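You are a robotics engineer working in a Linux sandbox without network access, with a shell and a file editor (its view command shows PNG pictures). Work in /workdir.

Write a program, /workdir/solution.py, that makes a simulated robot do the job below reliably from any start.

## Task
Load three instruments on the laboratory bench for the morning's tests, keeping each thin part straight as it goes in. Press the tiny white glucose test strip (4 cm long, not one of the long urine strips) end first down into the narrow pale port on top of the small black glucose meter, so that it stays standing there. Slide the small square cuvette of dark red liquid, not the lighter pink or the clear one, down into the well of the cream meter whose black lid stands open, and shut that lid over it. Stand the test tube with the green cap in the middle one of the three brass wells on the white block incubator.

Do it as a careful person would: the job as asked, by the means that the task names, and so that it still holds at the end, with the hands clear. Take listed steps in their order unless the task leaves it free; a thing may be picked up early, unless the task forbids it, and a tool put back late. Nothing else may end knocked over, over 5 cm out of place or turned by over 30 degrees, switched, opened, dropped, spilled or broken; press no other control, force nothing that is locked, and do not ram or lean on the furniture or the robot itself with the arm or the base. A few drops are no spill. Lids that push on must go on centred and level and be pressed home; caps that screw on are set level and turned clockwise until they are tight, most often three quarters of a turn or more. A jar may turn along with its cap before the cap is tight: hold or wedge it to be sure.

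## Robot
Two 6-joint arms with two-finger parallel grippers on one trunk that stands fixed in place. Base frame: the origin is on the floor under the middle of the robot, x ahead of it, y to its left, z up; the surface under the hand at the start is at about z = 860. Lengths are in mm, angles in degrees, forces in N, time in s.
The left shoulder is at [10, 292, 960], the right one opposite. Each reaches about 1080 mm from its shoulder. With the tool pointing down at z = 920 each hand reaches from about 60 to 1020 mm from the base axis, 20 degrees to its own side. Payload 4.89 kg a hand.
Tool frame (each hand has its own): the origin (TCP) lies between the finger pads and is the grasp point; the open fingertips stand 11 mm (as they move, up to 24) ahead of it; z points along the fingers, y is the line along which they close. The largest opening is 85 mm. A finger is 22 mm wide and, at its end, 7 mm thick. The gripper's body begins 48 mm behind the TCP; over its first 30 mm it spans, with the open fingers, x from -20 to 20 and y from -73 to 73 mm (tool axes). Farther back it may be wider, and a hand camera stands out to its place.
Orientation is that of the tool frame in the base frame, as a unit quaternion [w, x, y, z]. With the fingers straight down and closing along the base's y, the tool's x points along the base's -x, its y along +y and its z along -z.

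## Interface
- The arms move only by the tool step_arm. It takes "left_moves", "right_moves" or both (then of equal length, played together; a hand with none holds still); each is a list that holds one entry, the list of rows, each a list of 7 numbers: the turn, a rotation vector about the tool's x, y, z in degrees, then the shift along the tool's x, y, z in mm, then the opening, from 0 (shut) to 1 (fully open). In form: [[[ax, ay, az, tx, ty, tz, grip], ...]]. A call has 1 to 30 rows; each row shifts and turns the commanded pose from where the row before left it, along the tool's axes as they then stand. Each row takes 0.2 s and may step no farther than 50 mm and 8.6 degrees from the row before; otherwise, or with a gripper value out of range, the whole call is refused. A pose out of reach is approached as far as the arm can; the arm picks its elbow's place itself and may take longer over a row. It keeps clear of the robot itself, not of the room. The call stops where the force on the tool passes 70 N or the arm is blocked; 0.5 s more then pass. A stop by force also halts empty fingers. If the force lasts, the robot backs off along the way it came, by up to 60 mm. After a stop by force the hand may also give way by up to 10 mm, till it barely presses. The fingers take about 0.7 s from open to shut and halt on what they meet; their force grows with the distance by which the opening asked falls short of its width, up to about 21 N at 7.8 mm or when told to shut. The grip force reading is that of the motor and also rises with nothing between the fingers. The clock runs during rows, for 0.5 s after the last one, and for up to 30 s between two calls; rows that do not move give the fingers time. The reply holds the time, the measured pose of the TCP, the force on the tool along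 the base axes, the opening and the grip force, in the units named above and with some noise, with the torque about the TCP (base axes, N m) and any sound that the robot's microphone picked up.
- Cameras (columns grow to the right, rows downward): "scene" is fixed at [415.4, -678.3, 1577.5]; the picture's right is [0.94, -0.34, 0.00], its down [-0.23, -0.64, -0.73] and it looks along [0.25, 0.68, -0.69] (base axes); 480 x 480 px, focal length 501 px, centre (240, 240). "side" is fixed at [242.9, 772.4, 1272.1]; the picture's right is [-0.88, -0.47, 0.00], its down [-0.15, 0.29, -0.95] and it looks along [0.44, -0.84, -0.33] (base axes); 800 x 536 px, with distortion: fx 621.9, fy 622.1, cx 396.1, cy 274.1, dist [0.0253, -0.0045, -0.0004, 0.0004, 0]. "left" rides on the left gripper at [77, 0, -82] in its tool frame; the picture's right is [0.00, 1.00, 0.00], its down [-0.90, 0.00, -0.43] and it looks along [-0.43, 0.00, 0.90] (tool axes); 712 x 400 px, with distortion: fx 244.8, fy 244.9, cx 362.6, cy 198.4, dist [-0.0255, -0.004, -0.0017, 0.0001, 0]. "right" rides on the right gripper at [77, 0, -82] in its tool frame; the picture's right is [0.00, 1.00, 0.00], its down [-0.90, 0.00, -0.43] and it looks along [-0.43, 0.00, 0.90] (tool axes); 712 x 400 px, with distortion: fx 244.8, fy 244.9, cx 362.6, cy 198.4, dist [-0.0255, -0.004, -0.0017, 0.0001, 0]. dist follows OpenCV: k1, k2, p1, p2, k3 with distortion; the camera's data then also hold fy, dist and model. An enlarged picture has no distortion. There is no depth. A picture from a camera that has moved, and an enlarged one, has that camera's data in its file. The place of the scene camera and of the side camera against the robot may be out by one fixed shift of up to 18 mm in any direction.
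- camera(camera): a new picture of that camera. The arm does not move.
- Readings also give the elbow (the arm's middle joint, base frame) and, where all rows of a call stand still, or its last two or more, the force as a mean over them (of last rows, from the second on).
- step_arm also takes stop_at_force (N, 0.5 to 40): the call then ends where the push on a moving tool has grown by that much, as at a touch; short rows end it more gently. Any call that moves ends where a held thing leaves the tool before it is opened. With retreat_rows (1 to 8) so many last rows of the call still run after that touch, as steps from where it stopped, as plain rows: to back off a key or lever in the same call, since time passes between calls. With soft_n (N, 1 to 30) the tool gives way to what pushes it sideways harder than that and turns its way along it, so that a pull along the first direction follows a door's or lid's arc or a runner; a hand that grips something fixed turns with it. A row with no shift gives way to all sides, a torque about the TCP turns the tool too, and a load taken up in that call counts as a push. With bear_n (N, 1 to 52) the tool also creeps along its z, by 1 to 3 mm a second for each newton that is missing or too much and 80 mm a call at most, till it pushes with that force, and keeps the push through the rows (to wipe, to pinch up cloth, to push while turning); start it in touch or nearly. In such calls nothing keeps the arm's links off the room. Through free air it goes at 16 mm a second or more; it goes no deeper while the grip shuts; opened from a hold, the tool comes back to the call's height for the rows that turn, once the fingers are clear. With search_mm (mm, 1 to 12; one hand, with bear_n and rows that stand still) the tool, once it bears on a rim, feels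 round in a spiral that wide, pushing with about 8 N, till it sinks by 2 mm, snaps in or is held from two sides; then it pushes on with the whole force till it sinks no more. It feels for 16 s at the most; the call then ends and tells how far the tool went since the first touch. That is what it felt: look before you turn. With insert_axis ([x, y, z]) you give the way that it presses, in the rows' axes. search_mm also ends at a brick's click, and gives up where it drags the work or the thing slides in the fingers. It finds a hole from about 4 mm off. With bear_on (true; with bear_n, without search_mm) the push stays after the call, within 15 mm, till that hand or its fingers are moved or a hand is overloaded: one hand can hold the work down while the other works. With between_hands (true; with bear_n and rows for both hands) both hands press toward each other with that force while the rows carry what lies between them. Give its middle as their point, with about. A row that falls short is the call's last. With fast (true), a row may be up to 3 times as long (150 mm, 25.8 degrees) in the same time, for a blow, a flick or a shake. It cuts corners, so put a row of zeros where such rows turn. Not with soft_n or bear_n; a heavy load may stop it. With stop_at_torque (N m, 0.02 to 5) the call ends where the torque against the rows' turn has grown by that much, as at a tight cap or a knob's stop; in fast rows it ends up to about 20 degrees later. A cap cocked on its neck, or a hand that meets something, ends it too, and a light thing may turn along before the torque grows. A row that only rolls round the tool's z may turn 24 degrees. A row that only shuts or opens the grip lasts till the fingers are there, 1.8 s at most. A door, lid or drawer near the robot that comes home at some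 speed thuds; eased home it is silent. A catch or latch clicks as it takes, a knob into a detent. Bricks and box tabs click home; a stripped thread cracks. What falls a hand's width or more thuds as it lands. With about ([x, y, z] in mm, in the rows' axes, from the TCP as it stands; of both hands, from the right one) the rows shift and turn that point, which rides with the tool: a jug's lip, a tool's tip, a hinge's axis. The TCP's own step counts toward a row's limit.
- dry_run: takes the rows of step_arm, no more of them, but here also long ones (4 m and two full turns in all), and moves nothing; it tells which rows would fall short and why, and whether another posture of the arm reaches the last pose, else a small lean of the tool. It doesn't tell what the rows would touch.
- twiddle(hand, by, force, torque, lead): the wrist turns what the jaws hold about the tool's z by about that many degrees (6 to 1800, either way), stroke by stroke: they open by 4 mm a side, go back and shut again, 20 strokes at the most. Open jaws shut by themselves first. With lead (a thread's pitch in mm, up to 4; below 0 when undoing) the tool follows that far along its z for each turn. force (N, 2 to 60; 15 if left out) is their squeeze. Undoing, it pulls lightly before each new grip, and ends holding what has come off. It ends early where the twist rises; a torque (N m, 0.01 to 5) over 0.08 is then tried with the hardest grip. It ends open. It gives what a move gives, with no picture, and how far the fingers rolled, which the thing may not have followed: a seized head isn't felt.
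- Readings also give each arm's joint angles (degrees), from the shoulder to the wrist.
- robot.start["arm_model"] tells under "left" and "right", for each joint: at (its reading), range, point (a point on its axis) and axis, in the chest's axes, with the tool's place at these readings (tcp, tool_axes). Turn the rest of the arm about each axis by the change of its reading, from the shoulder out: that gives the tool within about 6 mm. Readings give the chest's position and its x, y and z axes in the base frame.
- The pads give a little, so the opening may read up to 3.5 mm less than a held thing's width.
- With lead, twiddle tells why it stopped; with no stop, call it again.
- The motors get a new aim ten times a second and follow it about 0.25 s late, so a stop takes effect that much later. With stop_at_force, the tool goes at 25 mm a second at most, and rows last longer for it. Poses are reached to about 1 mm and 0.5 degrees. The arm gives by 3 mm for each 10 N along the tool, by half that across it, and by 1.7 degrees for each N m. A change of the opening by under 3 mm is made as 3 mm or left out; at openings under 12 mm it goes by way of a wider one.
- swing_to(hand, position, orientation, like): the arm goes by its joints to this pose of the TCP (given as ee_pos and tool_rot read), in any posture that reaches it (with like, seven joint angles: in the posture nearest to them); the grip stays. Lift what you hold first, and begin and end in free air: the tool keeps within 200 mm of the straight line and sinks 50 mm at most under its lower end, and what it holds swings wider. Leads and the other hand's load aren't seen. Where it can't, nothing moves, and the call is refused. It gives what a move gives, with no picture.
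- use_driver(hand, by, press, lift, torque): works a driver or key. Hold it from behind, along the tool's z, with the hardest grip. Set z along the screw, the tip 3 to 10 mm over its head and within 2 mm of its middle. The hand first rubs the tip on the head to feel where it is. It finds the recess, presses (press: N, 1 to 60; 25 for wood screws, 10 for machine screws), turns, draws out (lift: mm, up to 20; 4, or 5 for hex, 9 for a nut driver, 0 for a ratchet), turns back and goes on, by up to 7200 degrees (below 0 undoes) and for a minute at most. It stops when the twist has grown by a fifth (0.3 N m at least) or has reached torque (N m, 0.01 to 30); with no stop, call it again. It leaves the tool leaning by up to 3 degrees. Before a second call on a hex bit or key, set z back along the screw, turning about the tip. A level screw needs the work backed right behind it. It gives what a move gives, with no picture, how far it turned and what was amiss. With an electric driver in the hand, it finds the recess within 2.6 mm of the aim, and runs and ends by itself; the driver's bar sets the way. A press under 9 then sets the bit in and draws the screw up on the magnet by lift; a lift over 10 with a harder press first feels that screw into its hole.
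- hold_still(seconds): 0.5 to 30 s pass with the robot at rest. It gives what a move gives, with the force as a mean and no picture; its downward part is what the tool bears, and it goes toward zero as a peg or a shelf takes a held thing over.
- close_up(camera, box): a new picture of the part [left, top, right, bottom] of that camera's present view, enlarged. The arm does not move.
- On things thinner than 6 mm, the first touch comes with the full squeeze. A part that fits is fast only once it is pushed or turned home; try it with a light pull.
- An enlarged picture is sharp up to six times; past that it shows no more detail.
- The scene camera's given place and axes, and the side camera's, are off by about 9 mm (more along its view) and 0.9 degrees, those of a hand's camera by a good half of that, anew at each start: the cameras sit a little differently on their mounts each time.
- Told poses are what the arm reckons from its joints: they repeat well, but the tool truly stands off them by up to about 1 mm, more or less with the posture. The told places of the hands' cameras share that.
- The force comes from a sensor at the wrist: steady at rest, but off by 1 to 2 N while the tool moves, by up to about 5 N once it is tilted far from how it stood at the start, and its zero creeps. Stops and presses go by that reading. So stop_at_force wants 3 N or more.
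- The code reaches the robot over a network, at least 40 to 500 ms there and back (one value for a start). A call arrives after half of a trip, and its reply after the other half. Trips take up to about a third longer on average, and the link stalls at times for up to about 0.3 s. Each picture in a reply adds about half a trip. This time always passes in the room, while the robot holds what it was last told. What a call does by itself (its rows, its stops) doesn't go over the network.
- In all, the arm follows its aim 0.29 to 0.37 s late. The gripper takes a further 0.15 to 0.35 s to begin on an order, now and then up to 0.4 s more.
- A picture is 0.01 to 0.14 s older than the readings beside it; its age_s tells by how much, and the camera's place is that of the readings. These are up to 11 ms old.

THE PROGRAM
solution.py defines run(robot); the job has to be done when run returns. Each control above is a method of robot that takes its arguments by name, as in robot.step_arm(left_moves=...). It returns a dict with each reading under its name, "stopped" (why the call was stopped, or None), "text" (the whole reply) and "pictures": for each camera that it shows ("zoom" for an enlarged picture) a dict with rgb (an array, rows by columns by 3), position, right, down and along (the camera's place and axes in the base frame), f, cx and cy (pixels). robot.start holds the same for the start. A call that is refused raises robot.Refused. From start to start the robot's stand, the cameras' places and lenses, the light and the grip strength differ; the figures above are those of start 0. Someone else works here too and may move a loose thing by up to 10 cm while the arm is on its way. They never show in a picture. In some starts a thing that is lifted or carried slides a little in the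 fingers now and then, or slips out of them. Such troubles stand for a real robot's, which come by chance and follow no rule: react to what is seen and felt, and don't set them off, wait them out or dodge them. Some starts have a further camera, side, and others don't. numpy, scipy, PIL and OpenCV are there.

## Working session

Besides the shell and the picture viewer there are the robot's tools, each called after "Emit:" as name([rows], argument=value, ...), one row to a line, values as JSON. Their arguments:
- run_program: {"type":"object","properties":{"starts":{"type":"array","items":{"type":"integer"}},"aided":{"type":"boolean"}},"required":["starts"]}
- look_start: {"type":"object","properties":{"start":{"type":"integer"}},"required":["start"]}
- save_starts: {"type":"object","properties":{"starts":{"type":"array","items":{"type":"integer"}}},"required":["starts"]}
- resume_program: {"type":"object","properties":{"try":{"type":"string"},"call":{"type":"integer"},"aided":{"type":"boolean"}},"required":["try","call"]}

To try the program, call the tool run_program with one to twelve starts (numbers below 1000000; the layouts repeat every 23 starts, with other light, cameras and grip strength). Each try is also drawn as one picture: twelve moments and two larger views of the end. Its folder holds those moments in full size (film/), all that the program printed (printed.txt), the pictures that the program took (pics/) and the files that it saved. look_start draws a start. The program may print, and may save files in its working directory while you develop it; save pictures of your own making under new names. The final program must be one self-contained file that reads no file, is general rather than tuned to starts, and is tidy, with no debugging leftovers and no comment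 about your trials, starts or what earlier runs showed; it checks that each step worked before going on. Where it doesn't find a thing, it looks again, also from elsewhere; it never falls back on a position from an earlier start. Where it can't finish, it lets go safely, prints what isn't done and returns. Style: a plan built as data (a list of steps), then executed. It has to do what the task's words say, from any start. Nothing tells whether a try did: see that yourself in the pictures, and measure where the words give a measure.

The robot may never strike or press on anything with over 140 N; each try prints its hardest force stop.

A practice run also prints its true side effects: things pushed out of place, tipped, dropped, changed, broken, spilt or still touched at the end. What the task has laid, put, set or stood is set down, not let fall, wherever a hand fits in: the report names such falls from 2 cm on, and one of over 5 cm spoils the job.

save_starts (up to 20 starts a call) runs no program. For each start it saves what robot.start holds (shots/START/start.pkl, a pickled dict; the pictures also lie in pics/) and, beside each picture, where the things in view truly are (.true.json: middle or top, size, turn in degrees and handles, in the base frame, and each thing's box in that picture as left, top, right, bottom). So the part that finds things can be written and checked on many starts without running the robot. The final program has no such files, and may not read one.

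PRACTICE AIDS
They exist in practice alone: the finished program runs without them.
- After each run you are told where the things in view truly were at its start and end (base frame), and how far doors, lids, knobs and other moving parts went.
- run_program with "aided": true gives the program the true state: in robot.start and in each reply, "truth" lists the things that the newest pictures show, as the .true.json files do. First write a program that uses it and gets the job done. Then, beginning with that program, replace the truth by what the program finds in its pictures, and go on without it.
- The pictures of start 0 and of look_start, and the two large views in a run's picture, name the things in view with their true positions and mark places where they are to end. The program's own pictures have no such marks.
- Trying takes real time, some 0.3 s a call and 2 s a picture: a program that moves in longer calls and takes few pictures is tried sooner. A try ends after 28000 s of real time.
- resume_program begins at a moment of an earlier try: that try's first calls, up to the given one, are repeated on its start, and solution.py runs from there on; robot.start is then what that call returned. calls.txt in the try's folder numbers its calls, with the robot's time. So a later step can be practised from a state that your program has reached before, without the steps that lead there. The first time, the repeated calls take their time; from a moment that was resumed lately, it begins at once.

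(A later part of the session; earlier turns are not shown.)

Emit:
run_program(starts=[111,112,113,114,115,116,117,118,119,120,121,122])

```text
start 111: the program ran to its end; ended at 288 s after 191 calls; force stops 0; side effects: none; picture: runs/055_start111/film.png
truly, at the start (base frame, mm): glucose strip middle [640.0, -380.0, 884.0], turned -90.0 degrees; glucose meter strip port top [560.0, -420.0, 920.0], turned -90.0 degrees; sample cuvette middle [560.0, -60.0, 888.0], turned -90.0 degrees; haemoglobin meter cuvette well top [855.0, -80.0, 932.0], turned -90.0 degrees; haemoglobin meter lid middle [936.0, -80.0, 977.0], turned to 95.0 degrees (shut 0.0, open 95.0); reagent tube middle [550.0, 450.0, 915.0], turned -90.0 degrees; block incubator middle well top [855.0, 150.0, 948.0], turned -90.0 degrees; blood tube middle [530.0, 200.0, 915.0], turned -90.0 degrees; blood tube middle [570.0, 160.0, 915.0], turned -90.0 degrees; blood tube middle [570.0, 240.0, 915.0], turned -90.0 degrees; blood tube middle [530.0, 280.0, 915.0], turned -90.0 degrees; sample rack middle [550.0, 220.0, 885.0], turned -90.0 degrees; centrifuge timer dial middle [658.0, 344.0, 932.0], turned to 0.0 degrees (shut 0.0, open 120.0); block incubator heat dial middle [718.0, 108.0, 919.0], turned to 0.0 degrees (shut 0.0, open 90.0); block incubator power switch middle [717.0, 205.0, 910.0], turned to -0.0 degrees (shut 0.0, open 24.0); blank cuvette middle [560.0, -20.0, 888.0], turned -90.0 degrees
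truly, at the end (base frame, mm): glucose strip middle [560.0, -420.0, 940.0], turned -90.0 degrees; glucose meter strip port top [560.0, -420.0, 920.0], turned -90.0 degrees; sample cuvette middle [856.0, -80.0, 955.0], turned -90.0 degrees; haemoglobin meter cuvette well top [855.0, -80.0, 932.0], turned -90.0 degrees; haemoglobin meter lid middle [850.0, -80.0, 966.0], turned to -0.0 degrees (shut 0.0, open 95.0); reagent tube middle [856.0, 150.0, 998.0], turned -86.0 degrees; block incubator middle well top [855.0, 150.0, 948.0], turned -90.0 degrees; balance tube middle [550.0, 490.0, 915.0], turned -90.0 degrees; dropper cap middle [550.0, -510.0, 911.0], turned -90.0 degrees; control dropper middle [550.0, -510.0, 890.0], turned -90.0 degrees; urine test strip middle [540.0, -665.0, 883.0], turned 0.0 degrees; spore test vial middle [550.0, 410.0, 899.0], turned -90.0 degrees; glucose meter middle [545.0, -420.0, 897.0], turned -90.0 degrees; work rack middle [550.0, 430.0, 880.0], turned -90.0 degrees; strip rest middle [540.0, -700.0, 871.0], turned -90.0 degrees; urine test strip middle [540.0, -735.0, 883.0], turned 0.0 degrees
truly, parts that move: haemoglobin meter lid turns from 0 (shut) to 95 (open) degrees: 95 at the start, -0 to 95 on the way, -0 at the end; centrifuge timer dial turns from 0 (shut) to 120 (open) degrees: 0 at the start, 0 to 0 on the way, 0 at the end; block incubator heat dial turns from 0 (shut) to 90 (open) degrees: 0 at the start, 0 to 0 on the way, 0 at the end; block incubator power switch turns from 0 (shut) to 24 (open) degrees: -0 at the start, -0 to -0 on the way, -0 at the end; label printer power switch turns from 0 (shut) to 24 (open) degrees: -0 at the start, -0 to -0 on the way, -0 at the end; label printer print key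 slides from 0 (shut) to 2 (open) mm: -0 at the start, -0 to -0 on the way, -0 at the end; urine strip reader power switch turns from 0 (shut) to 24 (open) degrees: -0 at the start, -0 to -0 on the way, -0 at the end; urine strip reader start key slides from 0 (shut) to 2 (open) mm: -0 at the start, -0 to -0 on the way, -0 at the end
All three instruments are loaded and the lid is shut.

start 112: the program ran to its end; ended at 303 s after 194 calls; force stops 0; side effects: none; picture: runs/055_start112/film.png
truly, at the start (base frame, mm): glucose strip middle [640.0, -380.0, 884.0], turned -90.0 degrees; glucose meter strip port top [560.0, -420.0, 920.0], turned -90.0 degrees; sample cuvette middle [560.0, -60.0, 888.0], turned -90.0 degrees; haemoglobin meter cuvette well top [855.0, -80.0, 932.0], turned -90.0 degrees; haemoglobin meter lid middle [936.0, -80.0, 977.0], turned to 95.0 degrees (shut 0.0, open 95.0); reagent tube middle [550.0, 450.0, 915.0], turned -90.0 degrees; block incubator middle well top [855.0, 150.0, 948.0], turned -90.0 degrees; blood tube middle [530.0, 200.0, 915.0], turned -90.0 degrees; blood tube middle [570.0, 160.0, 915.0], turned -90.0 degrees; blood tube middle [570.0, 240.0, 915.0], turned -90.0 degrees; blood tube middle [530.0, 280.0, 915.0], turned -90.0 degrees; sponge middle [550.0, -230.0, 876.0]; sample rack middle [550.0, 220.0, 885.0], turned -90.0 degrees; glucose meter middle [545.0, -420.0, 897.0], turned -90.0 degrees; control cuvette middle [560.0, -100.0, 888.0], turned -90.0 degrees; sealed specimen pot middle [848.0, -241.0, 1357.0], turned -86.0 degrees
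truly, at the end (base frame, mm): glucose strip middle [560.0, -420.0, 940.0], turned -90.0 degrees; glucose meter strip port top [559.0, -420.0, 920.0], turned -90.0 degrees; sample cuvette middle [855.0, -80.0, 955.0], turned -90.0 degrees; haemoglobin meter cuvette well top [855.0, -80.0, 932.0], turned -90.0 degrees; haemoglobin meter lid middle [850.0, -80.0, 966.0], turned to -0.0 degrees (shut 0.0, open 95.0); reagent tube middle [855.0, 149.0, 998.0], turned -94.0 degrees; block incubator middle well top [855.0, 150.0, 948.0], turned -90.0 degrees; balance tube middle [550.0, 490.0, 915.0], turned -90.0 degrees; dropper cap middle [550.0, -510.0, 911.0], turned -90.0 degrees; control dropper middle [550.0, -510.0, 890.0], turned -90.0 degrees; urine test strip middle [540.0, -665.0, 883.0], turned 0.0 degrees; spore test vial middle [550.0, 410.0, 899.0], turned -90.0 degrees; glucose meter middle [544.0, -420.0, 897.0], turned -90.0 degrees; work rack middle [550.0, 430.0, 880.0], turned -90.0 degrees; strip rest middle [540.0, -700.0, 871.0], turned -90.0 degrees; specimen cup lid middle [550.0, -815.0, 928.0], turned -90.0 degrees
truly, parts that move: haemoglobin meter lid turns from 0 (shut) to 95 (open) degrees: 95 at the start, -0 to 95 on the way, -0 at the end; label printer power switch turns from 0 (shut) to 24 (open) degrees: -0 at the start, -0 to -0 on the way, -0 at the end; label printer print key slides from 0 (shut) to 2 (open) mm: -0 at the start, -0 to -0 on the way, -0 at the end; urine strip reader power switch turns from 0 (shut) to 24 (open) degrees: -0 at the start, -0 to -0 on the way, -0 at the end; urine strip reader start key slides from 0 (shut) to 2 (open) mm: -0 at the start, -0 to -0 on the way, -0 at the end; haemoglobin meter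 read key slides from 0 (shut) to 2 (open) mm: -0 at the start, -0 to -0 on the way, -0 at the end; haemoglobin meter zero key slides from 0 (shut) to 2 (open) mm: -0 at the start, -0 to -0 on the way, -0 at the end; haemoglobin meter power switch turns from 0 (shut) to 24 (open) degrees: -0 at the start, -0 to -0 on the way, -0 at the end
All three instruments are loaded and the lid is shut.

start 113: the program ran to its end; ended at 234 s after 193 calls; force stops 0; side effects: none; picture: runs/055_start113/film.png
truly, at the start (base frame, mm): glucose strip middle [640.0, -380.0, 884.0], turned -90.0 degrees; glucose meter strip port top [560.0, -420.0, 920.0], turned -90.0 degrees; sample cuvette middle [560.0, -60.0, 888.0], turned -90.0 degrees; haemoglobin meter cuvette well top [855.0, -80.0, 932.0], turned -90.0 degrees; haemoglobin meter lid middle [936.0, -80.0, 977.0], turned to 95.0 degrees (shut 0.0, open 95.0); reagent tube middle [550.0, 450.0, 915.0], turned -90.0 degrees; block incubator middle well top [855.0, 150.0, 948.0], turned -90.0 degrees; sponge middle [550.0, -230.0, 876.0]; glucose meter middle [545.0, -420.0, 897.0], turned -90.0 degrees; dropper cap middle [550.0, -510.0, 911.0], turned -90.0 degrees; control cuvette middle [560.0, -100.0, 888.0], turned -90.0 degrees; label printer print key middle [750.0, -350.0, 937.0], slid to -0.0 (shut 0.0, open 2.0); strip stand middle [640.0, -398.0, 869.0], turned -90.0 degrees; label printer power switch middle [718.0, -366.0, 902.0], turned to -0.0 degrees (shut 0.0, open 24.0); control dropper middle [550.0, -510.0, 890.0], turned -90.0 degrees; blood tube middle [530.0, 200.0, 915.0], turned -90.0 degrees
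truly, at the end (base frame, mm): glucose strip middle [560.0, -419.0, 940.0], turned -90.0 degrees; glucose meter strip port top [560.0, -420.0, 920.0], turned -90.0 degrees; sample cuvette middle [854.0, -80.0, 955.0], turned -89.0 degrees; haemoglobin meter cuvette well top [855.0, -80.0, 932.0], turned -90.0 degrees; haemoglobin meter lid middle [850.0, -80.0, 966.0], turned to -0.0 degrees (shut 0.0, open 95.0); reagent tube middle [855.0, 149.0, 998.0], turned -89.0 degrees; block incubator middle well top [855.0, 150.0, 948.0], turned -90.0 degrees; balance tube middle [550.0, 490.0, 915.0], turned -90.0 degrees; dropper cap middle [550.0, -510.0, 911.0], turned -90.0 degrees; control dropper middle [550.0, -510.0, 890.0], turned -90.0 degrees; urine test strip middle [540.0, -665.0, 883.0], turned 0.0 degrees; spore test vial middle [550.0, 410.0, 899.0], turned -90.0 degrees; urine test strip middle [540.0, -700.0, 883.0], turned 0.0 degrees; glucose meter middle [545.0, -420.0, 897.0], turned -90.0 degrees; work rack middle [550.0, 430.0, 880.0], turned -90.0 degrees; strip rest middle [540.0, -700.0, 871.0], turned -90.0 degrees
truly, parts that move: haemoglobin meter lid turns from 0 (shut) to 95 (open) degrees: 95 at the start, -0 to 95 on the way, -0 at the end; label printer print key slides from 0 (shut) to 2 (open) mm: -0 at the start, -0 to -0 on the way, -0 at the end; label printer power switch turns from 0 (shut) to 24 (open) degrees: -0 at the start, -0 to -0 on the way, -0 at the end; urine strip reader power switch turns from 0 (shut) to 24 (open) degrees: -0 at the start, -0 to -0 on the way, -0 at the end; urine strip reader start key slides from 0 (shut) to 2 (open) mm: -0 at the start, -0 to -0 on the way, -0 at the end; haemoglobin meter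 read key slides from 0 (shut) to 2 (open) mm: -0 at the start, -0 to -0 on the way, -0 at the end; haemoglobin meter zero key slides from 0 (shut) to 2 (open) mm: -0 at the start, -0 to -0 on the way, -0 at the end; haemoglobin meter power switch turns from 0 (shut) to 24 (open) degrees: -0 at the start, -0 to -0 on the way, -0 at the end
All three instruments are loaded and the lid is shut.

start 114: the program ran to its end; ended at 295 s after 190 calls; force stops 0; side effects: none; picture: runs/055_start114/film.png
truly, at the start (base frame, mm): glucose strip middle [640.0, -380.0, 884.0], turned -90.0 degrees; glucose meter strip port top [560.0, -420.0, 920.0], turned -90.0 degrees; sample cuvette middle [560.0, -60.0, 888.0], turned -90.0 degrees; haemoglobin meter cuvette well top [855.0, -80.0, 932.0], turned -90.0 degrees; haemoglobin meter lid middle [936.0, -80.0, 977.0], turned to 95.0 degrees (shut 0.0, open 95.0); reagent tube middle [550.0, 450.0, 915.0], turned -90.0 degrees; block incubator middle well top [855.0, 150.0, 948.0], turned -90.0 degrees; blood tube middle [530.0, 200.0, 915.0], turned -90.0 degrees; blood tube middle [570.0, 160.0, 915.0], turned -90.0 degrees; blood tube middle [570.0, 240.0, 915.0], turned -90.0 degrees; blood tube middle [530.0, 280.0, 915.0], turned -90.0 degrees; sponge middle [550.0, -230.0, 876.0]; sample rack middle [550.0, 220.0, 885.0], turned -90.0 degrees; label printer print key middle [750.0, -350.0, 937.0], slid to -0.0 (shut 0.0, open 2.0); control cuvette middle [560.0, -100.0, 888.0], turned -90.0 degrees; centrifuge timer dial middle [658.0, 344.0, 932.0], turned to 0.0 degrees (shut 0.0, open 120.0)
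truly, at the end (base frame, mm): glucose strip middle [560.0, -419.0, 940.0], turned -90.0 degrees; glucose meter strip port top [560.0, -420.0, 920.0], turned -90.0 degrees; sample cuvette middle [855.0, -80.0, 955.0], turned -90.0 degrees; haemoglobin meter cuvette well top [855.0, -80.0, 932.0], turned -90.0 degrees; haemoglobin meter lid middle [850.0, -80.0, 966.0], turned to -0.0 degrees (shut 0.0, open 95.0); reagent tube middle [855.0, 150.0, 998.0], turned -91.0 degrees; block incubator middle well top [855.0, 150.0, 948.0], turned -90.0 degrees; balance tube middle [550.0, 490.0, 915.0], turned -90.0 degrees; dropper cap middle [550.0, -510.0, 911.0], turned -90.0 degrees; control dropper middle [550.0, -510.0, 890.0], turned -90.0 degrees; urine test strip middle [540.0, -665.0, 883.0], turned 0.0 degrees; spore test vial middle [550.0, 410.0, 899.0], turned -90.0 degrees; urine test strip middle [540.0, -700.0, 883.0], turned 0.0 degrees; glucose meter middle [545.0, -420.0, 897.0], turned -90.0 degrees; work rack middle [550.0, 430.0, 880.0], turned -90.0 degrees; strip rest middle [540.0, -700.0, 871.0], turned -90.0 degrees
truly, parts that move: haemoglobin meter lid turns from 0 (shut) to 95 (open) degrees: 95 at the start, -0 to 95 on the way, -0 at the end; label printer print key slides from 0 (shut) to 2 (open) mm: -0 at the start, -0 to -0 on the way, -0 at the end; centrifuge timer dial turns from 0 (shut) to 120 (open) degrees: 0 at the start, 0 to 0 on the way, 0 at the end; block incubator power switch turns from 0 (shut) to 24 (open) degrees: -0 at the start, -0 to -0 on the way, -0 at the end; block incubator heat dial turns from 0 (shut) to 90 (open) degrees: 0 at the start, 0 to 0 on the way, 0 at the end; label printer power switch turns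 from 0 (shut) to 24 (open) degrees: -0 at the start, -0 to -0 on the way, -0 at the end; urine strip reader power switch turns from 0 (shut) to 24 (open) degrees: -0 at the start, -0 to -0 on the way, -0 at the end; urine strip reader start key slides from 0 (shut) to 2 (open) mm: -0 at the start, -0 to -0 on the way, -0 at the end
All three instruments are loaded and the lid is shut.

start 115: the program ran to its end; ended at 302 s after 200 calls; force stops 0; side effects: none; picture: runs/055_start115/film.png
truly, at the start (base frame, mm): glucose strip middle [690.0, -380.0, 884.0], turned -90.0 degrees; glucose meter strip port top [610.0, -420.0, 920.0], turned -90.0 degrees; sample cuvette middle [610.0, -60.0, 888.0], turned -90.0 degrees; haemoglobin meter cuvette well top [905.0, -80.0, 932.0], turned -90.0 degrees; haemoglobin meter lid middle [986.0, -80.0, 977.0], turned to 95.0 degrees (shut 0.0, open 95.0); reagent tube middle [600.0, 450.0, 915.0], turned -90.0 degrees; block incubator middle well top [905.0, 150.0, 948.0], turned -90.0 degrees; glucose meter middle [595.0, -420.0, 897.0], turned -90.0 degrees; sponge middle [600.0, -230.0, 876.0]; dropper cap middle [600.0, -510.0, 911.0], turned -90.0 degrees; blood tube middle [580.0, 200.0, 915.0], turned -90.0 degrees; strip stand middle [690.0, -398.0, 869.0], turned -90.0 degrees; control dropper middle [600.0, -510.0, 890.0], turned -90.0 degrees; label printer print key middle [800.0, -350.0, 937.0], slid to -0.0 (shut 0.0, open 2.0); label printer power switch middle [768.0, -366.0, 902.0], turned to -0.0 degrees (shut 0.0, open 24.0); blood tube middle [620.0, 160.0, 915.0], turned -90.0 degrees
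truly, at the end (base frame, mm): glucose strip middle [610.0, -420.0, 940.0], turned -90.0 degrees; glucose meter strip port top [609.0, -420.0, 920.0], turned -90.0 degrees; sample cuvette middle [905.0, -80.0, 955.0], turned -91.0 degrees; haemoglobin meter cuvette well top [905.0, -81.0, 932.0], turned -90.0 degrees; haemoglobin meter lid middle [900.0, -81.0, 966.0], turned to -0.0 degrees (shut 0.0, open 95.0); reagent tube middle [905.0, 150.0, 998.0], turned -73.0 degrees; block incubator middle well top [905.0, 150.0, 948.0], turned -90.0 degrees; balance tube middle [600.0, 490.0, 915.0], turned -90.0 degrees; dropper cap middle [600.0, -510.0, 911.0], turned -90.0 degrees; control dropper middle [600.0, -510.0, 890.0], turned -90.0 degrees; urine test strip middle [590.0, -665.0, 883.0], turned 0.0 degrees; spore test vial middle [600.0, 410.0, 899.0], turned -90.0 degrees; urine test strip middle [590.0, -700.0, 883.0], turned 0.0 degrees; glucose meter middle [594.0, -420.0, 897.0], turned -90.0 degrees; work rack middle [600.0, 430.0, 880.0], turned -90.0 degrees; strip rest middle [590.0, -700.0, 871.0], turned -90.0 degrees
truly, parts that move: haemoglobin meter lid turns from 0 (shut) to 95 (open) degrees: 95 at the start, -0 to 95 on the way, -0 at the end; label printer print key slides from 0 (shut) to 2 (open) mm: -0 at the start, -0 to -0 on the way, -0 at the end; label printer power switch turns from 0 (shut) to 24 (open) degrees: -0 at the start, -0 to -0 on the way, -0 at the end; urine strip reader power switch turns from 0 (shut) to 24 (open) degrees: -0 at the start, -0 to -0 on the way, -0 at the end; urine strip reader start key slides from 0 (shut) to 2 (open) mm: -0 at the start, -0 to -0 on the way, -0 at the end; haemoglobin meter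 read key slides from 0 (shut) to 2 (open) mm: -0 at the start, -0 to -0 on the way, -0 at the end; haemoglobin meter zero key slides from 0 (shut) to 2 (open) mm: -0 at the start, -0 to -0 on the way, -0 at the end; haemoglobin meter power switch turns from 0 (shut) to 24 (open) degrees: -0 at the start, -0 to -0 on the way, -0 at the end
All three instruments are loaded and the lid is shut.

start 116: the program ran to its end; ended at 281 s after 196 calls; force stops 0; side effects: none; picture: runs/055_start116/film.png
truly, at the start (base frame, mm): glucose strip middle [640.0, -430.0, 884.0], turned -90.0 degrees; glucose meter strip port top [560.0, -470.0, 920.0], turned -90.0 degrees; sample cuvette middle [560.0, -110.0, 888.0], turned -90.0 degrees; haemoglobin meter cuvette well top [855.0, -130.0, 932.0], turned -90.0 degrees; haemoglobin meter lid middle [936.0, -130.0, 977.0], turned to 95.0 degrees (shut 0.0, open 95.0); reagent tube middle [550.0, 400.0, 915.0], turned -90.0 degrees; block incubator middle well top [855.0, 100.0, 948.0], turned -90.0 degrees; blood tube middle [530.0, 150.0, 915.0], turned -90.0 degrees; blood tube middle [570.0, 110.0, 915.0], turned -90.0 degrees; blood tube middle [570.0, 190.0, 915.0], turned -90.0 degrees; blood tube middle [530.0, 230.0, 915.0], turned -90.0 degrees; sample rack middle [550.0, 170.0, 885.0], turned -90.0 degrees; glucose meter middle [545.0, -470.0, 897.0], turned -90.0 degrees; label printer print key middle [750.0, -400.0, 937.0], slid to -0.0 (shut 0.0, open 2.0); dropper cap middle [550.0, -560.0, 911.0], turned -90.0 degrees; sealed specimen pot middle [848.0, -291.0, 1357.0], turned -86.0 degrees
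truly, at the end (base frame, mm): glucose strip middle [560.0, -470.0, 940.0], turned -90.0 degrees; glucose meter strip port top [560.0, -470.0, 920.0], turned -90.0 degrees; sample cuvette middle [855.0, -131.0, 955.0], turned -90.0 degrees; haemoglobin meter cuvette well top [855.0, -130.0, 932.0], turned -90.0 degrees; haemoglobin meter lid middle [850.0, -130.0, 966.0], turned to -0.0 degrees (shut 0.0, open 95.0); reagent tube middle [856.0, 100.0, 998.0], turned -90.0 degrees; block incubator middle well top [855.0, 100.0, 948.0], turned -90.0 degrees; dropper cap middle [550.0, -560.0, 911.0], turned -90.0 degrees; balance tube middle [550.0, 440.0, 915.0], turned -90.0 degrees; control dropper middle [550.0, -560.0, 890.0], turned -90.0 degrees; glucose meter middle [545.0, -470.0, 897.0], turned -90.0 degrees; microscope photo key middle [587.0, 760.0, 956.0], slid to -0.0 (shut 0.0, open 2.0); spore test vial middle [550.0, 360.0, 899.0], turned -90.0 degrees; urine test strip middle [540.0, -750.0, 883.0], turned 0.0 degrees; work rack middle [550.0, 380.0, 880.0], turned -90.0 degrees; strip rest middle [540.0, -750.0, 871.0], turned -90.0 degrees
truly, parts that move: haemoglobin meter lid turns from 0 (shut) to 95 (open) degrees: 95 at the start, -0 to 95 on the way, -0 at the end; label printer print key slides from 0 (shut) to 2 (open) mm: -0 at the start, -0 to -0 on the way, -0 at the end; centrifuge timer dial turns from 0 (shut) to 120 (open) degrees: 0 at the start, 0 to 0 on the way, 0 at the end; microscope photo key slides from 0 (shut) to 2 (open) mm: -0 at the start, -0 to -0 on the way, -0 at the end; label printer power switch turns from 0 (shut) to 24 (open) degrees: -0 at the start, -0 to -0 on the way, -0 at the end; urine strip reader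 power switch turns from 0 (shut) to 24 (open) degrees: -0 at the start, -0 to -0 on the way, -0 at the end; urine strip reader start key slides from 0 (shut) to 2 (open) mm: -0 at the start, -0 to -0 on the way, -0 at the end; haemoglobin meter zero key slides from 0 (shut) to 2 (open) mm: -0 at the start, -0 to -0 on the way, -0 at the end
All three instruments are loaded and the lid is shut.

start 117: the program ran to its end; ended at 314 s after 197 calls; force stops 0; side effects: none; picture: runs/055_start117/film.png
truly, at the start (base frame, mm): glucose strip middle [640.0, -380.0, 884.0], turned -90.0 degrees; glucose meter strip port top [560.0, -420.0, 920.0], turned -90.0 degrees; sample cuvette middle [560.0, -60.0, 888.0], turned -90.0 degrees; haemoglobin meter cuvette well top [855.0, -80.0, 932.0], turned -90.0 degrees; haemoglobin meter lid middle [936.0, -80.0, 977.0], turned to 95.0 degrees (shut 0.0, open 95.0); reagent tube middle [550.0, 450.0, 915.0], turned -90.0 degrees; block incubator middle well top [855.0, 150.0, 948.0], turned -90.0 degrees; sponge middle [550.0, -230.0, 876.0]; blood tube middle [530.0, 200.0, 915.0], turned -90.0 degrees; control cuvette middle [560.0, -100.0, 888.0], turned -90.0 degrees; glucose meter middle [545.0, -420.0, 897.0], turned -90.0 degrees; blood tube middle [570.0, 160.0, 915.0], turned -90.0 degrees; strip canister middle [840.0, -165.0, 1382.0], turned -88.0 degrees; label printer print key middle [750.0, -350.0, 937.0], slid to -0.0 (shut 0.0, open 2.0); blood tube middle [530.0, 280.0, 915.0], turned -90.0 degrees; blood tube middle [570.0, 240.0, 915.0], turned -90.0 degrees
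truly, at the end (base frame, mm): glucose strip middle [560.0, -420.0, 940.0], turned -90.0 degrees; glucose meter strip port top [560.0, -420.0, 920.0], turned -90.0 degrees; sample cuvette middle [855.0, -80.0, 955.0], turned -90.0 degrees; haemoglobin meter cuvette well top [855.0, -81.0, 932.0], turned -90.0 degrees; haemoglobin meter lid middle [850.0, -81.0, 966.0], turned to -0.0 degrees (shut 0.0, open 95.0); reagent tube middle [854.0, 150.0, 998.0], turned -108.0 degrees; block incubator middle well top [855.0, 150.0, 948.0], turned -90.0 degrees; dropper cap middle [550.0, -510.0, 911.0], turned -90.0 degrees; balance tube middle [550.0, 490.0, 915.0], turned -90.0 degrees; control dropper middle [550.0, -510.0, 890.0], turned -90.0 degrees; urine test strip middle [540.0, -665.0, 883.0], turned 0.0 degrees; urine test strip middle [540.0, -700.0, 883.0], turned 0.0 degrees; spore test vial middle [550.0, 410.0, 899.0], turned -90.0 degrees; glucose meter middle [545.0, -420.0, 897.0], turned -90.0 degrees; work rack middle [550.0, 430.0, 880.0], turned -90.0 degrees; strip rest middle [540.0, -700.0, 871.0], turned -90.0 degrees
truly, parts that move: haemoglobin meter lid turns from 0 (shut) to 95 (open) degrees: 95 at the start, -0 to 95 on the way, -0 at the end; label printer print key slides from 0 (shut) to 2 (open) mm: -0 at the start, -0 to -0 on the way, -0 at the end; label printer power switch turns from 0 (shut) to 24 (open) degrees: -0 at the start, -0 to -0 on the way, -0 at the end; urine strip reader power switch turns from 0 (shut) to 24 (open) degrees: -0 at the start, -0 to -0 on the way, -0 at the end; urine strip reader start key slides from 0 (shut) to 2 (open) mm: -0 at the start, -0 to -0 on the way, -0 at the end; haemoglobin meter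 read key slides from 0 (shut) to 2 (open) mm: -0 at the start, -0 to -0 on the way, -0 at the end; haemoglobin meter zero key slides from 0 (shut) to 2 (open) mm: -0 at the start, -0 to -0 on the way, -0 at the end; haemoglobin meter power switch turns from 0 (shut) to 24 (open) degrees: -0 at the start, -0 to -0 on the way, -0 at the end
All three instruments are loaded and the lid is shut.

start 118: the program ran to its end; ended at 349 s after 214 calls; force stops 0; side effects: none; picture: runs/055_start118/film.png
truly, at the start (base frame, mm): glucose strip middle [690.0, -380.0, 884.0], turned -90.0 degrees; glucose meter strip port top [610.0, -420.0, 920.0], turned -90.0 degrees; sample cuvette middle [610.0, -60.0, 888.0], turned -90.0 degrees; haemoglobin meter cuvette well top [905.0, -80.0, 932.0], turned -90.0 degrees; haemoglobin meter lid middle [986.0, -80.0, 977.0], turned to 95.0 degrees (shut 0.0, open 95.0); reagent tube middle [600.0, 450.0, 915.0], turned -90.0 degrees; block incubator middle well top [905.0, 150.0, 948.0], turned -90.0 degrees; blood tube middle [580.0, 200.0, 915.0], turned -90.0 degrees; blood tube middle [580.0, 280.0, 915.0], turned -90.0 degrees; blood tube middle [620.0, 240.0, 915.0], turned -90.0 degrees; blood tube middle [620.0, 160.0, 915.0], turned -90.0 degrees; sample rack middle [600.0, 220.0, 885.0], turned -90.0 degrees; centrifuge timer dial middle [708.0, 344.0, 932.0], turned to 0.0 degrees (shut 0.0, open 120.0); spore test vial middle [600.0, 410.0, 899.0], turned -90.0 degrees; centrifuge stop key middle [693.0, 399.0, 915.0], slid to -0.0 (shut 0.0, open 2.0); block incubator power switch middle [767.0, 205.0, 910.0], turned to -0.0 degrees (shut 0.0, open 24.0)
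truly, at the end (base frame, mm): glucose strip middle [610.0, -420.0, 940.0], turned -90.0 degrees; glucose meter strip port top [610.0, -421.0, 920.0], turned -90.0 degrees; sample cuvette middle [905.0, -80.0, 955.0], turned -90.0 degrees; haemoglobin meter cuvette well top [905.0, -80.0, 932.0], turned -90.0 degrees; haemoglobin meter lid middle [900.0, -80.0, 966.0], turned to -0.0 degrees (shut 0.0, open 95.0); reagent tube middle [904.0, 149.0, 998.0], turned -104.0 degrees; block incubator middle well top [905.0, 150.0, 948.0], turned -90.0 degrees; dropper cap middle [600.0, -510.0, 911.0], turned -90.0 degrees; balance tube middle [600.0, 490.0, 915.0], turned -90.0 degrees; control dropper middle [600.0, -510.0, 890.0], turned -90.0 degrees; urine test strip middle [590.0, -665.0, 883.0], turned 0.0 degrees; spore test vial middle [600.0, 410.0, 899.0], turned -90.0 degrees; glucose meter middle [595.0, -421.0, 897.0], turned -90.0 degrees; work rack middle [600.0, 430.0, 880.0], turned -90.0 degrees; strip rest middle [590.0, -700.0, 871.0], turned -90.0 degrees
truly, parts that move: haemoglobin meter lid turns from 0 (shut) to 95 (open) degrees: 95 at the start, -0 to 95 on the way, -0 at the end; centrifuge timer dial turns from 0 (shut) to 120 (open) degrees: 0 at the start, 0 to 0 on the way, 0 at the end; centrifuge stop key slides from 0 (shut) to 2 (open) mm: -0 at the start, -0 to -0 on the way, -0 at the end; block incubator power switch turns from 0 (shut) to 24 (open) degrees: -0 at the start, -0 to -0 on the way, -0 at the end; label printer power switch turns from 0 (shut) to 24 (open) degrees: -0 at the start, -0 to -0 on the way, -0 at the end; label printer print key slides from 0 (shut) to 2 (open) mm: -0 at the start, -0 to -0 on the way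, -0 at the end; urine strip reader power switch turns from 0 (shut) to 24 (open) degrees: -0 at the start, -0 to -0 on the way, -0 at the end; urine strip reader start key slides from 0 (shut) to 2 (open) mm: -0 at the start, -0 to -0 on the way, -0 at the end
Setback: the glucose strip slipped out of the fingers.
All three instruments are loaded and the lid is shut.

start 119: the program ran to its end; ended at 252 s after 189 calls; force stops 0; side effects: none; picture: runs/055_start119/film.png
truly, at the start (base frame, mm): glucose strip middle [640.0, -430.0, 884.0], turned -90.0 degrees; glucose meter strip port top [560.0, -470.0, 920.0], turned -90.0 degrees; sample cuvette middle [560.0, -110.0, 888.0], turned -90.0 degrees; haemoglobin meter cuvette well top [855.0, -130.0, 932.0], turned -90.0 degrees; haemoglobin meter lid middle [936.0, -130.0, 977.0], turned to 95.0 degrees (shut 0.0, open 95.0); reagent tube middle [550.0, 400.0, 915.0], turned -90.0 degrees; block incubator middle well top [855.0, 100.0, 948.0], turned -90.0 degrees; blood tube middle [530.0, 150.0, 915.0], turned -90.0 degrees; blood tube middle [570.0, 110.0, 915.0], turned -90.0 degrees; blood tube middle [570.0, 190.0, 915.0], turned -90.0 degrees; blood tube middle [530.0, 230.0, 915.0], turned -90.0 degrees; sample rack middle [550.0, 170.0, 885.0], turned -90.0 degrees; blank cuvette middle [560.0, -70.0, 888.0], turned -90.0 degrees; sponge middle [550.0, -280.0, 876.0]; block incubator heat dial middle [718.0, 58.0, 919.0], turned to 0.0 degrees (shut 0.0, open 90.0); glucose meter middle [545.0, -470.0, 897.0], turned -90.0 degrees
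truly, at the end (base frame, mm): glucose strip middle [560.0, -471.0, 940.0], turned -90.0 degrees; glucose meter strip port top [560.0, -470.0, 920.0], turned -90.0 degrees; sample cuvette middle [854.0, -130.0, 955.0], turned -90.0 degrees; haemoglobin meter cuvette well top [855.0, -130.0, 932.0], turned -90.0 degrees; haemoglobin meter lid middle [850.0, -130.0, 966.0], turned to -0.0 degrees (shut 0.0, open 95.0); reagent tube middle [856.0, 100.0, 998.0], turned -95.0 degrees; block incubator middle well top [855.0, 100.0, 948.0], turned -90.0 degrees; dropper cap middle [550.0, -560.0, 911.0], turned -90.0 degrees; balance tube middle [550.0, 440.0, 915.0], turned -90.0 degrees; control dropper middle [550.0, -560.0, 890.0], turned -90.0 degrees; glucose meter middle [545.0, -470.0, 897.0], turned -90.0 degrees; urine test strip middle [540.0, -715.0, 883.0], turned 0.0 degrees; microscope photo key middle [587.0, 760.0, 956.0], slid to -0.0 (shut 0.0, open 2.0); urine test strip middle [540.0, -750.0, 883.0], turned 0.0 degrees; spore test vial middle [550.0, 360.0, 899.0], turned -90.0 degrees; work rack middle [550.0, 380.0, 880.0], turned -90.0 degrees
truly, parts that move: haemoglobin meter lid turns from 0 (shut) to 95 (open) degrees: 95 at the start, 0 to 95 on the way, -0 at the end; block incubator heat dial turns from 0 (shut) to 90 (open) degrees: 0 at the start, 0 to 0 on the way, 0 at the end; microscope photo key slides from 0 (shut) to 2 (open) mm: -0 at the start, -0 to -0 on the way, -0 at the end; label printer print key slides from 0 (shut) to 2 (open) mm: -0 at the start, -0 to -0 on the way, -0 at the end; label printer power switch turns from 0 (shut) to 24 (open) degrees: -0 at the start, -0 to -0 on the way, -0 at the end; urine strip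 reader power switch turns from 0 (shut) to 24 (open) degrees: -0 at the start, -0 to -0 on the way, -0 at the end; urine strip reader start key slides from 0 (shut) to 2 (open) mm: -0 at the start, -0 to -0 on the way, -0 at the end; haemoglobin meter zero key slides from 0 (shut) to 2 (open) mm: -0 at the start, -0 to -0 on the way, -0 at the end
All three instruments are loaded and the lid is shut.

start 120: the program ran to its end; ended at 308 s after 197 calls; force stops 0; side effects: none; picture: runs/055_start120/film.png
truly, at the start (base frame, mm): glucose strip middle [640.0, -380.0, 884.0], turned -90.0 degrees; glucose meter strip port top [560.0, -420.0, 920.0], turned -90.0 degrees; sample cuvette middle [560.0, -60.0, 888.0], turned -90.0 degrees; haemoglobin meter cuvette well top [855.0, -80.0, 932.0], turned -90.0 degrees; haemoglobin meter lid middle [936.0, -80.0, 977.0], turned to 95.0 degrees (shut 0.0, open 95.0); reagent tube middle [550.0, 450.0, 915.0], turned -90.0 degrees; block incubator middle well top [855.0, 150.0, 948.0], turned -90.0 degrees; blood tube middle [570.0, 160.0, 915.0], turned -90.0 degrees; blood tube middle [530.0, 200.0, 915.0], turned -90.0 degrees; blood tube middle [570.0, 240.0, 915.0], turned -90.0 degrees; blood tube middle [530.0, 280.0, 915.0], turned -90.0 degrees; sample rack middle [550.0, 220.0, 885.0], turned -90.0 degrees; block incubator heat dial middle [718.0, 108.0, 919.0], turned to 0.0 degrees (shut 0.0, open 90.0); block incubator power switch middle [717.0, 205.0, 910.0], turned to -0.0 degrees (shut 0.0, open 24.0); centrifuge timer dial middle [657.0, 344.0, 932.0], turned to 0.0 degrees (shut 0.0, open 120.0); blank cuvette middle [560.0, -20.0, 888.0], turned -90.0 degrees
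truly, at the end (base frame, mm): glucose strip middle [559.0, -420.0, 940.0], turned -90.0 degrees; glucose meter strip port top [560.0, -420.0, 920.0], turned -90.0 degrees; sample cuvette middle [854.0, -80.0, 955.0], turned -90.0 degrees; haemoglobin meter cuvette well top [855.0, -80.0, 932.0], turned -90.0 degrees; haemoglobin meter lid middle [850.0, -80.0, 966.0], turned to -0.0 degrees (shut 0.0, open 95.0); reagent tube middle [856.0, 149.0, 998.0], turned -89.0 degrees; block incubator middle well top [855.0, 150.0, 948.0], turned -90.0 degrees; balance tube middle [550.0, 490.0, 915.0], turned -90.0 degrees; dropper cap middle [550.0, -510.0, 911.0], turned -90.0 degrees; control dropper middle [550.0, -510.0, 890.0], turned -90.0 degrees; urine test strip middle [540.0, -665.0, 883.0], turned 0.0 degrees; spore test vial middle [550.0, 410.0, 899.0], turned -90.0 degrees; urine test strip middle [540.0, -700.0, 883.0], turned 0.0 degrees; glucose meter middle [545.0, -420.0, 897.0], turned -90.0 degrees; work rack middle [550.0, 430.0, 880.0], turned -90.0 degrees; strip rest middle [540.0, -700.0, 871.0], turned -90.0 degrees
truly, parts that move: haemoglobin meter lid turns from 0 (shut) to 95 (open) degrees: 95 at the start, -0 to 95 on the way, -0 at the end; block incubator heat dial turns from 0 (shut) to 90 (open) degrees: 0 at the start, 0 to 0 on the way, 0 at the end; block incubator power switch turns from 0 (shut) to 24 (open) degrees: -0 at the start, -0 to -0 on the way, -0 at the end; centrifuge timer dial turns from 0 (shut) to 120 (open) degrees: 0 at the start, 0 to 0 on the way, 0 at the end; label printer power switch turns from 0 (shut) to 24 (open) degrees: -0 at the start, -0 to -0 on the way, -0 at the end; label printer print key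 slides from 0 (shut) to 2 (open) mm: -0 at the start, -0 to -0 on the way, -0 at the end; urine strip reader power switch turns from 0 (shut) to 24 (open) degrees: -0 at the start, -0 to -0 on the way, -0 at the end; urine strip reader start key slides from 0 (shut) to 2 (open) mm: -0 at the start, -0 to -0 on the way, -0 at the end
All three instruments are loaded and the lid is shut.

start 121: the program ran to its end; ended at 253 s after 192 calls; force stops 0; side effects: none; picture: runs/055_start121/film.png
truly, at the start (base frame, mm): glucose strip middle [690.0, -380.0, 884.0], turned -90.0 degrees; glucose meter strip port top [610.0, -420.0, 920.0], turned -90.0 degrees; sample cuvette middle [610.0, -60.0, 888.0], turned -90.0 degrees; haemoglobin meter cuvette well top [905.0, -80.0, 932.0], turned -90.0 degrees; haemoglobin meter lid middle [986.0, -80.0, 977.0], turned to 95.0 degrees (shut 0.0, open 95.0); reagent tube middle [600.0, 450.0, 915.0], turned -90.0 degrees; block incubator middle well top [905.0, 150.0, 948.0], turned -90.0 degrees; blood tube middle [580.0, 200.0, 915.0], turned -90.0 degrees; blood tube middle [580.0, 280.0, 915.0], turned -90.0 degrees; sponge middle [600.0, -230.0, 876.0]; blood tube middle [620.0, 240.0, 915.0], turned -90.0 degrees; blood tube middle [620.0, 160.0, 915.0], turned -90.0 degrees; glucose meter middle [595.0, -420.0, 897.0], turned -90.0 degrees; sample rack middle [600.0, 220.0, 885.0], turned -90.0 degrees; control cuvette middle [610.0, -100.0, 888.0], turned -90.0 degrees; centrifuge timer dial middle [708.0, 344.0, 932.0], turned to 0.0 degrees (shut 0.0, open 120.0)
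truly, at the end (base frame, mm): glucose strip middle [610.0, -420.0, 940.0], turned -90.0 degrees; glucose meter strip port top [610.0, -420.0, 920.0], turned -90.0 degrees; sample cuvette middle [905.0, -80.0, 955.0], turned -90.0 degrees; haemoglobin meter cuvette well top [905.0, -80.0, 932.0], turned -90.0 degrees; haemoglobin meter lid middle [900.0, -80.0, 966.0], turned to -0.0 degrees (shut 0.0, open 95.0); reagent tube middle [905.0, 150.0, 998.0], turned -91.0 degrees; block incubator middle well top [905.0, 150.0, 948.0], turned -90.0 degrees; dropper cap middle [600.0, -510.0, 911.0], turned -90.0 degrees; balance tube middle [600.0, 490.0, 915.0], turned -90.0 degrees; control dropper middle [600.0, -510.0, 890.0], turned -90.0 degrees; urine test strip middle [590.0, -665.0, 883.0], turned 0.0 degrees; urine test strip middle [590.0, -700.0, 883.0], turned 0.0 degrees; spore test vial middle [600.0, 410.0, 899.0], turned -90.0 degrees; glucose meter middle [595.0, -420.0, 897.0], turned -90.0 degrees; work rack middle [600.0, 430.0, 880.0], turned -90.0 degrees; strip rest middle [590.0, -700.0, 871.0], turned -90.0 degrees
truly, parts that move: haemoglobin meter lid turns from 0 (shut) to 95 (open) degrees: 95 at the start, -0 to 95 on the way, -0 at the end; centrifuge timer dial turns from 0 (shut) to 120 (open) degrees: 0 at the start, 0 to 0 on the way, 0 at the end; centrifuge stop key slides from 0 (shut) to 2 (open) mm: -0 at the start, -0 to -0 on the way, -0 at the end; label printer power switch turns from 0 (shut) to 24 (open) degrees: -0 at the start, -0 to -0 on the way, -0 at the end; label printer print key slides from 0 (shut) to 2 (open) mm: -0 at the start, -0 to -0 on the way, -0 at the end; urine strip reader power switch turns from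 0 (shut) to 24 (open) degrees: -0 at the start, -0 to -0 on the way, -0 at the end; urine strip reader start key slides from 0 (shut) to 2 (open) mm: -0 at the start, -0 to -0 on the way, -0 at the end; haemoglobin meter read key slides from 0 (shut) to 2 (open) mm: -0 at the start, -0 to -0 on the way, -0 at the end
All three instruments are loaded and the lid is shut.

start 122: the program ran to its end; ended at 383 s after 271 calls; force stops 0; side effects: none; picture: runs/055_start122/film.png
truly, at the start (base frame, mm): glucose strip middle [640.0, -430.0, 884.0], turned -90.0 degrees; glucose meter strip port top [560.0, -470.0, 920.0], turned -90.0 degrees; sample cuvette middle [560.0, -110.0, 888.0], turned -90.0 degrees; haemoglobin meter cuvette well top [855.0, -130.0, 932.0], turned -90.0 degrees; haemoglobin meter lid middle [936.0, -130.0, 977.0], turned to 95.0 degrees (shut 0.0, open 95.0); reagent tube middle [550.0, 400.0, 915.0], turned -90.0 degrees; block incubator middle well top [855.0, 100.0, 948.0], turned -90.0 degrees; blood tube middle [530.0, 150.0, 915.0], turned -90.0 degrees; blood tube middle [530.0, 230.0, 915.0], turned -90.0 degrees; blood tube middle [570.0, 110.0, 915.0], turned -90.0 degrees; blood tube middle [570.0, 190.0, 915.0], turned -90.0 degrees; sample rack middle [550.0, 170.0, 885.0], turned -90.0 degrees; centrifuge timer dial middle [658.0, 294.0, 932.0], turned to 0.0 degrees (shut 0.0, open 120.0); spore test vial middle [550.0, 360.0, 899.0], turned -90.0 degrees; block incubator power switch middle [717.0, 155.0, 910.0], turned to -0.0 degrees (shut 0.0, open 24.0); blank cuvette middle [560.0, -70.0, 888.0], turned -90.0 degrees
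truly, at the end (base frame, mm): glucose strip middle [559.0, -469.0, 940.0], turned -90.0 degrees; glucose meter strip port top [560.0, -470.0, 920.0], turned -90.0 degrees; sample cuvette middle [855.0, -130.0, 955.0], turned 180.0 degrees; haemoglobin meter cuvette well top [855.0, -130.0, 932.0], turned -90.0 degrees; haemoglobin meter lid middle [850.0, -130.0, 966.0], turned to -0.0 degrees (shut 0.0, open 95.0); reagent tube middle [854.0, 100.0, 998.0], turned -93.0 degrees; block incubator middle well top [855.0, 100.0, 948.0], turned -90.0 degrees; dropper cap middle [550.0, -560.0, 911.0], turned -90.0 degrees; balance tube middle [550.0, 440.0, 915.0], turned -90.0 degrees; control dropper middle [550.0, -560.0, 890.0], turned -90.0 degrees; glucose meter middle [545.0, -470.0, 897.0], turned -90.0 degrees; microscope photo key middle [588.0, 760.0, 956.0], slid to -0.0 (shut 0.0, open 2.0); spore test vial middle [550.0, 360.0, 899.0], turned -90.0 degrees; work rack middle [550.0, 380.0, 880.0], turned -90.0 degrees; strip rest middle [540.0, -750.0, 871.0], turned -90.0 degrees; urine test strip middle [540.0, -785.0, 883.0], turned 0.0 degrees
truly, parts that move: haemoglobin meter lid turns from 0 (shut) to 95 (open) degrees: 95 at the start, -0 to 95 on the way, -0 at the end; centrifuge timer dial turns from 0 (shut) to 120 (open) degrees: 0 at the start, 0 to 0 on the way, 0 at the end; block incubator power switch turns from 0 (shut) to 24 (open) degrees: -0 at the start, -0 to -0 on the way, -0 at the end; microscope photo key slides from 0 (shut) to 2 (open) mm: -0 at the start, -0 to -0 on the way, -0 at the end; label printer print key slides from 0 (shut) to 2 (open) mm: -0 at the start, -0 to -0 on the way, -0 at the end; label printer power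 switch turns from 0 (shut) to 24 (open) degrees: -0 at the start, -0 to -0 on the way, -0 at the end; urine strip reader power switch turns from 0 (shut) to 24 (open) degrees: -0 at the start, -0 to -0 on the way, -0 at the end; urine strip reader start key slides from 0 (shut) to 2 (open) mm: -0 at the start, -0 to -0 on the way, -0 at the end
Setback: the dark red cuvette slipped out of the fingers.
All three instruments are loaded and the lid is shut.
```

```bash
cd /workdir && cmp solution.py dev/final_1.py && cmp solution.py runs/055_start122/solution.py; for s in 118 122; do echo == $s; cat runs/055_start$s/printed.txt; ls runs/055_start$s/film | tr '\n' ' '; echo; ls runs/055_start$s/pics | grep png | tr '\n' ' '; echo; done; grep -n "slipped out" solution.py
```

```text
== 118
Setback: the glucose strip slipped out of the fingers.
All three instruments are loaded and the lid is shut.
00_0s.png 01_19s.png 02_44s.png 03_63s.png 04_82s.png 05_105s.png 06_143s.png 07_178s.png 08_212s.png 09_251s.png 10_310s.png 11_349s.png 
000_left.png 000_right.png 000_scene.png 000_side.png 005_zoom.png 006_zoom.png 007_zoom.png 012_zoom.png 013_zoom.png 015_zoom.png 017_right.png 018_zoom.png 020_zoom.png 021_zoom.png 022_zoom.png 026_zoom.png 028_zoom.png 033_right.png 035_zoom.png 036_zoom.png 037_zoom.png 038_zoom.png 039_zoom.png 040_zoom.png 042_zoom.png 043_zoom.png 044_zoom.png 048_zoom.png 052_zoom.png 055_zoom.png 063_zoom.png 067_zoom.png 070_zoom.png 074_zoom.png 081_zoom.png 082_zoom.png 089_zoom.png 090_zoom.png 101_zoom.png 106_right.png 107_zoom.png 108_zoom.png 109_zoom.png 111_zoom.png 114_zoom.png 116_zoom.png 120_zoom.png 124_right.png 125_zoom.png 127_zoom.png 128_zoom.png 129_zoom.png 130_zoom.png 131_zoom.png 134_zoom.png 137_zoom.png 140_zoom.png 147_zoom.png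 148_zoom.png 157_zoom.png 161_zoom.png 164_zoom.png 187_zoom.png 193_left.png 194_zoom.png 195_zoom.png 196_zoom.png 198_zoom.png 202_zoom.png 206_left.png 207_zoom.png 208_zoom.png 209_zoom.png 210_zoom.png 211_zoom.png 212_zoom.png 213_zoom.png 214_zoom.png 216_zoom.png 217_zoom.png 218_zoom.png 219_zoom.png 220_zoom.png 222_zoom.png 224_zoom.png 227_zoom.png 231_zoom.png 237_zoom.png 238_zoom.png 247_zoom.png 
== 122
Setback: the dark red cuvette slipped out of the fingers.
All three instruments are loaded and the lid is shut.
00_0s.png 01_19s.png 02_46s.png 03_64s.png 04_99s.png 05_119s.png 06_151s.png 07_178s.png 08_230s.png 09_271s.png 10_340s.png 11_383s.png 
000_left.png 000_right.png 000_scene.png 000_side.png 005_zoom.png 006_zoom.png 007_zoom.png 012_zoom.png 013_zoom.png 014_zoom.png 017_right.png 018_zoom.png 019_zoom.png 020_zoom.png 021_zoom.png 025_zoom.png 027_zoom.png 032_right.png 033_zoom.png 034_zoom.png 036_zoom.png 037_zoom.png 038_zoom.png 039_zoom.png 040_zoom.png 041_zoom.png 042_zoom.png 046_zoom.png 049_zoom.png 053_zoom.png 059_zoom.png 060_zoom.png 068_zoom.png 069_zoom.png 081_zoom.png 086_right.png 087_zoom.png 088_zoom.png 089_zoom.png 090_zoom.png 093_zoom.png 096_zoom.png 099_zoom.png 104_right.png 105_zoom.png 106_zoom.png 107_zoom.png 108_zoom.png 109_zoom.png 110_zoom.png 114_zoom.png 116_zoom.png 120_zoom.png 129_zoom.png 135_zoom.png 139_right.png 145_right.png 149_right.png 150_zoom.png 151_zoom.png 152_zoom.png 153_zoom.png 154_zoom.png 155_zoom.png 156_zoom.png 157_zoom.png 161_zoom.png 163_zoom.png 165_zoom.png 167_zoom.png 173_zoom.png 175_zoom.png 178_zoom.png 180_zoom.png 197_zoom.png 201_zoom.png 210_zoom.png 211_zoom.png 220_zoom.png 223_zoom.png 226_zoom.png 248_zoom.png 254_left.png 255_zoom.png 256_zoom.png 258_zoom.png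 261_zoom.png 265_left.png 266_zoom.png 267_zoom.png 268_zoom.png 269_zoom.png 270_zoom.png 271_zoom.png 272_zoom.png 273_zoom.png 274_zoom.png 275_zoom.png 277_zoom.png 278_zoom.png 279_zoom.png 281_zoom.png 283_zoom.png 286_zoom.png 289_zoom.png 296_zoom.png 297_zoom.png 306_zoom.png 
620:            raise Setback(f'{name} slipped out of the fingers')
```

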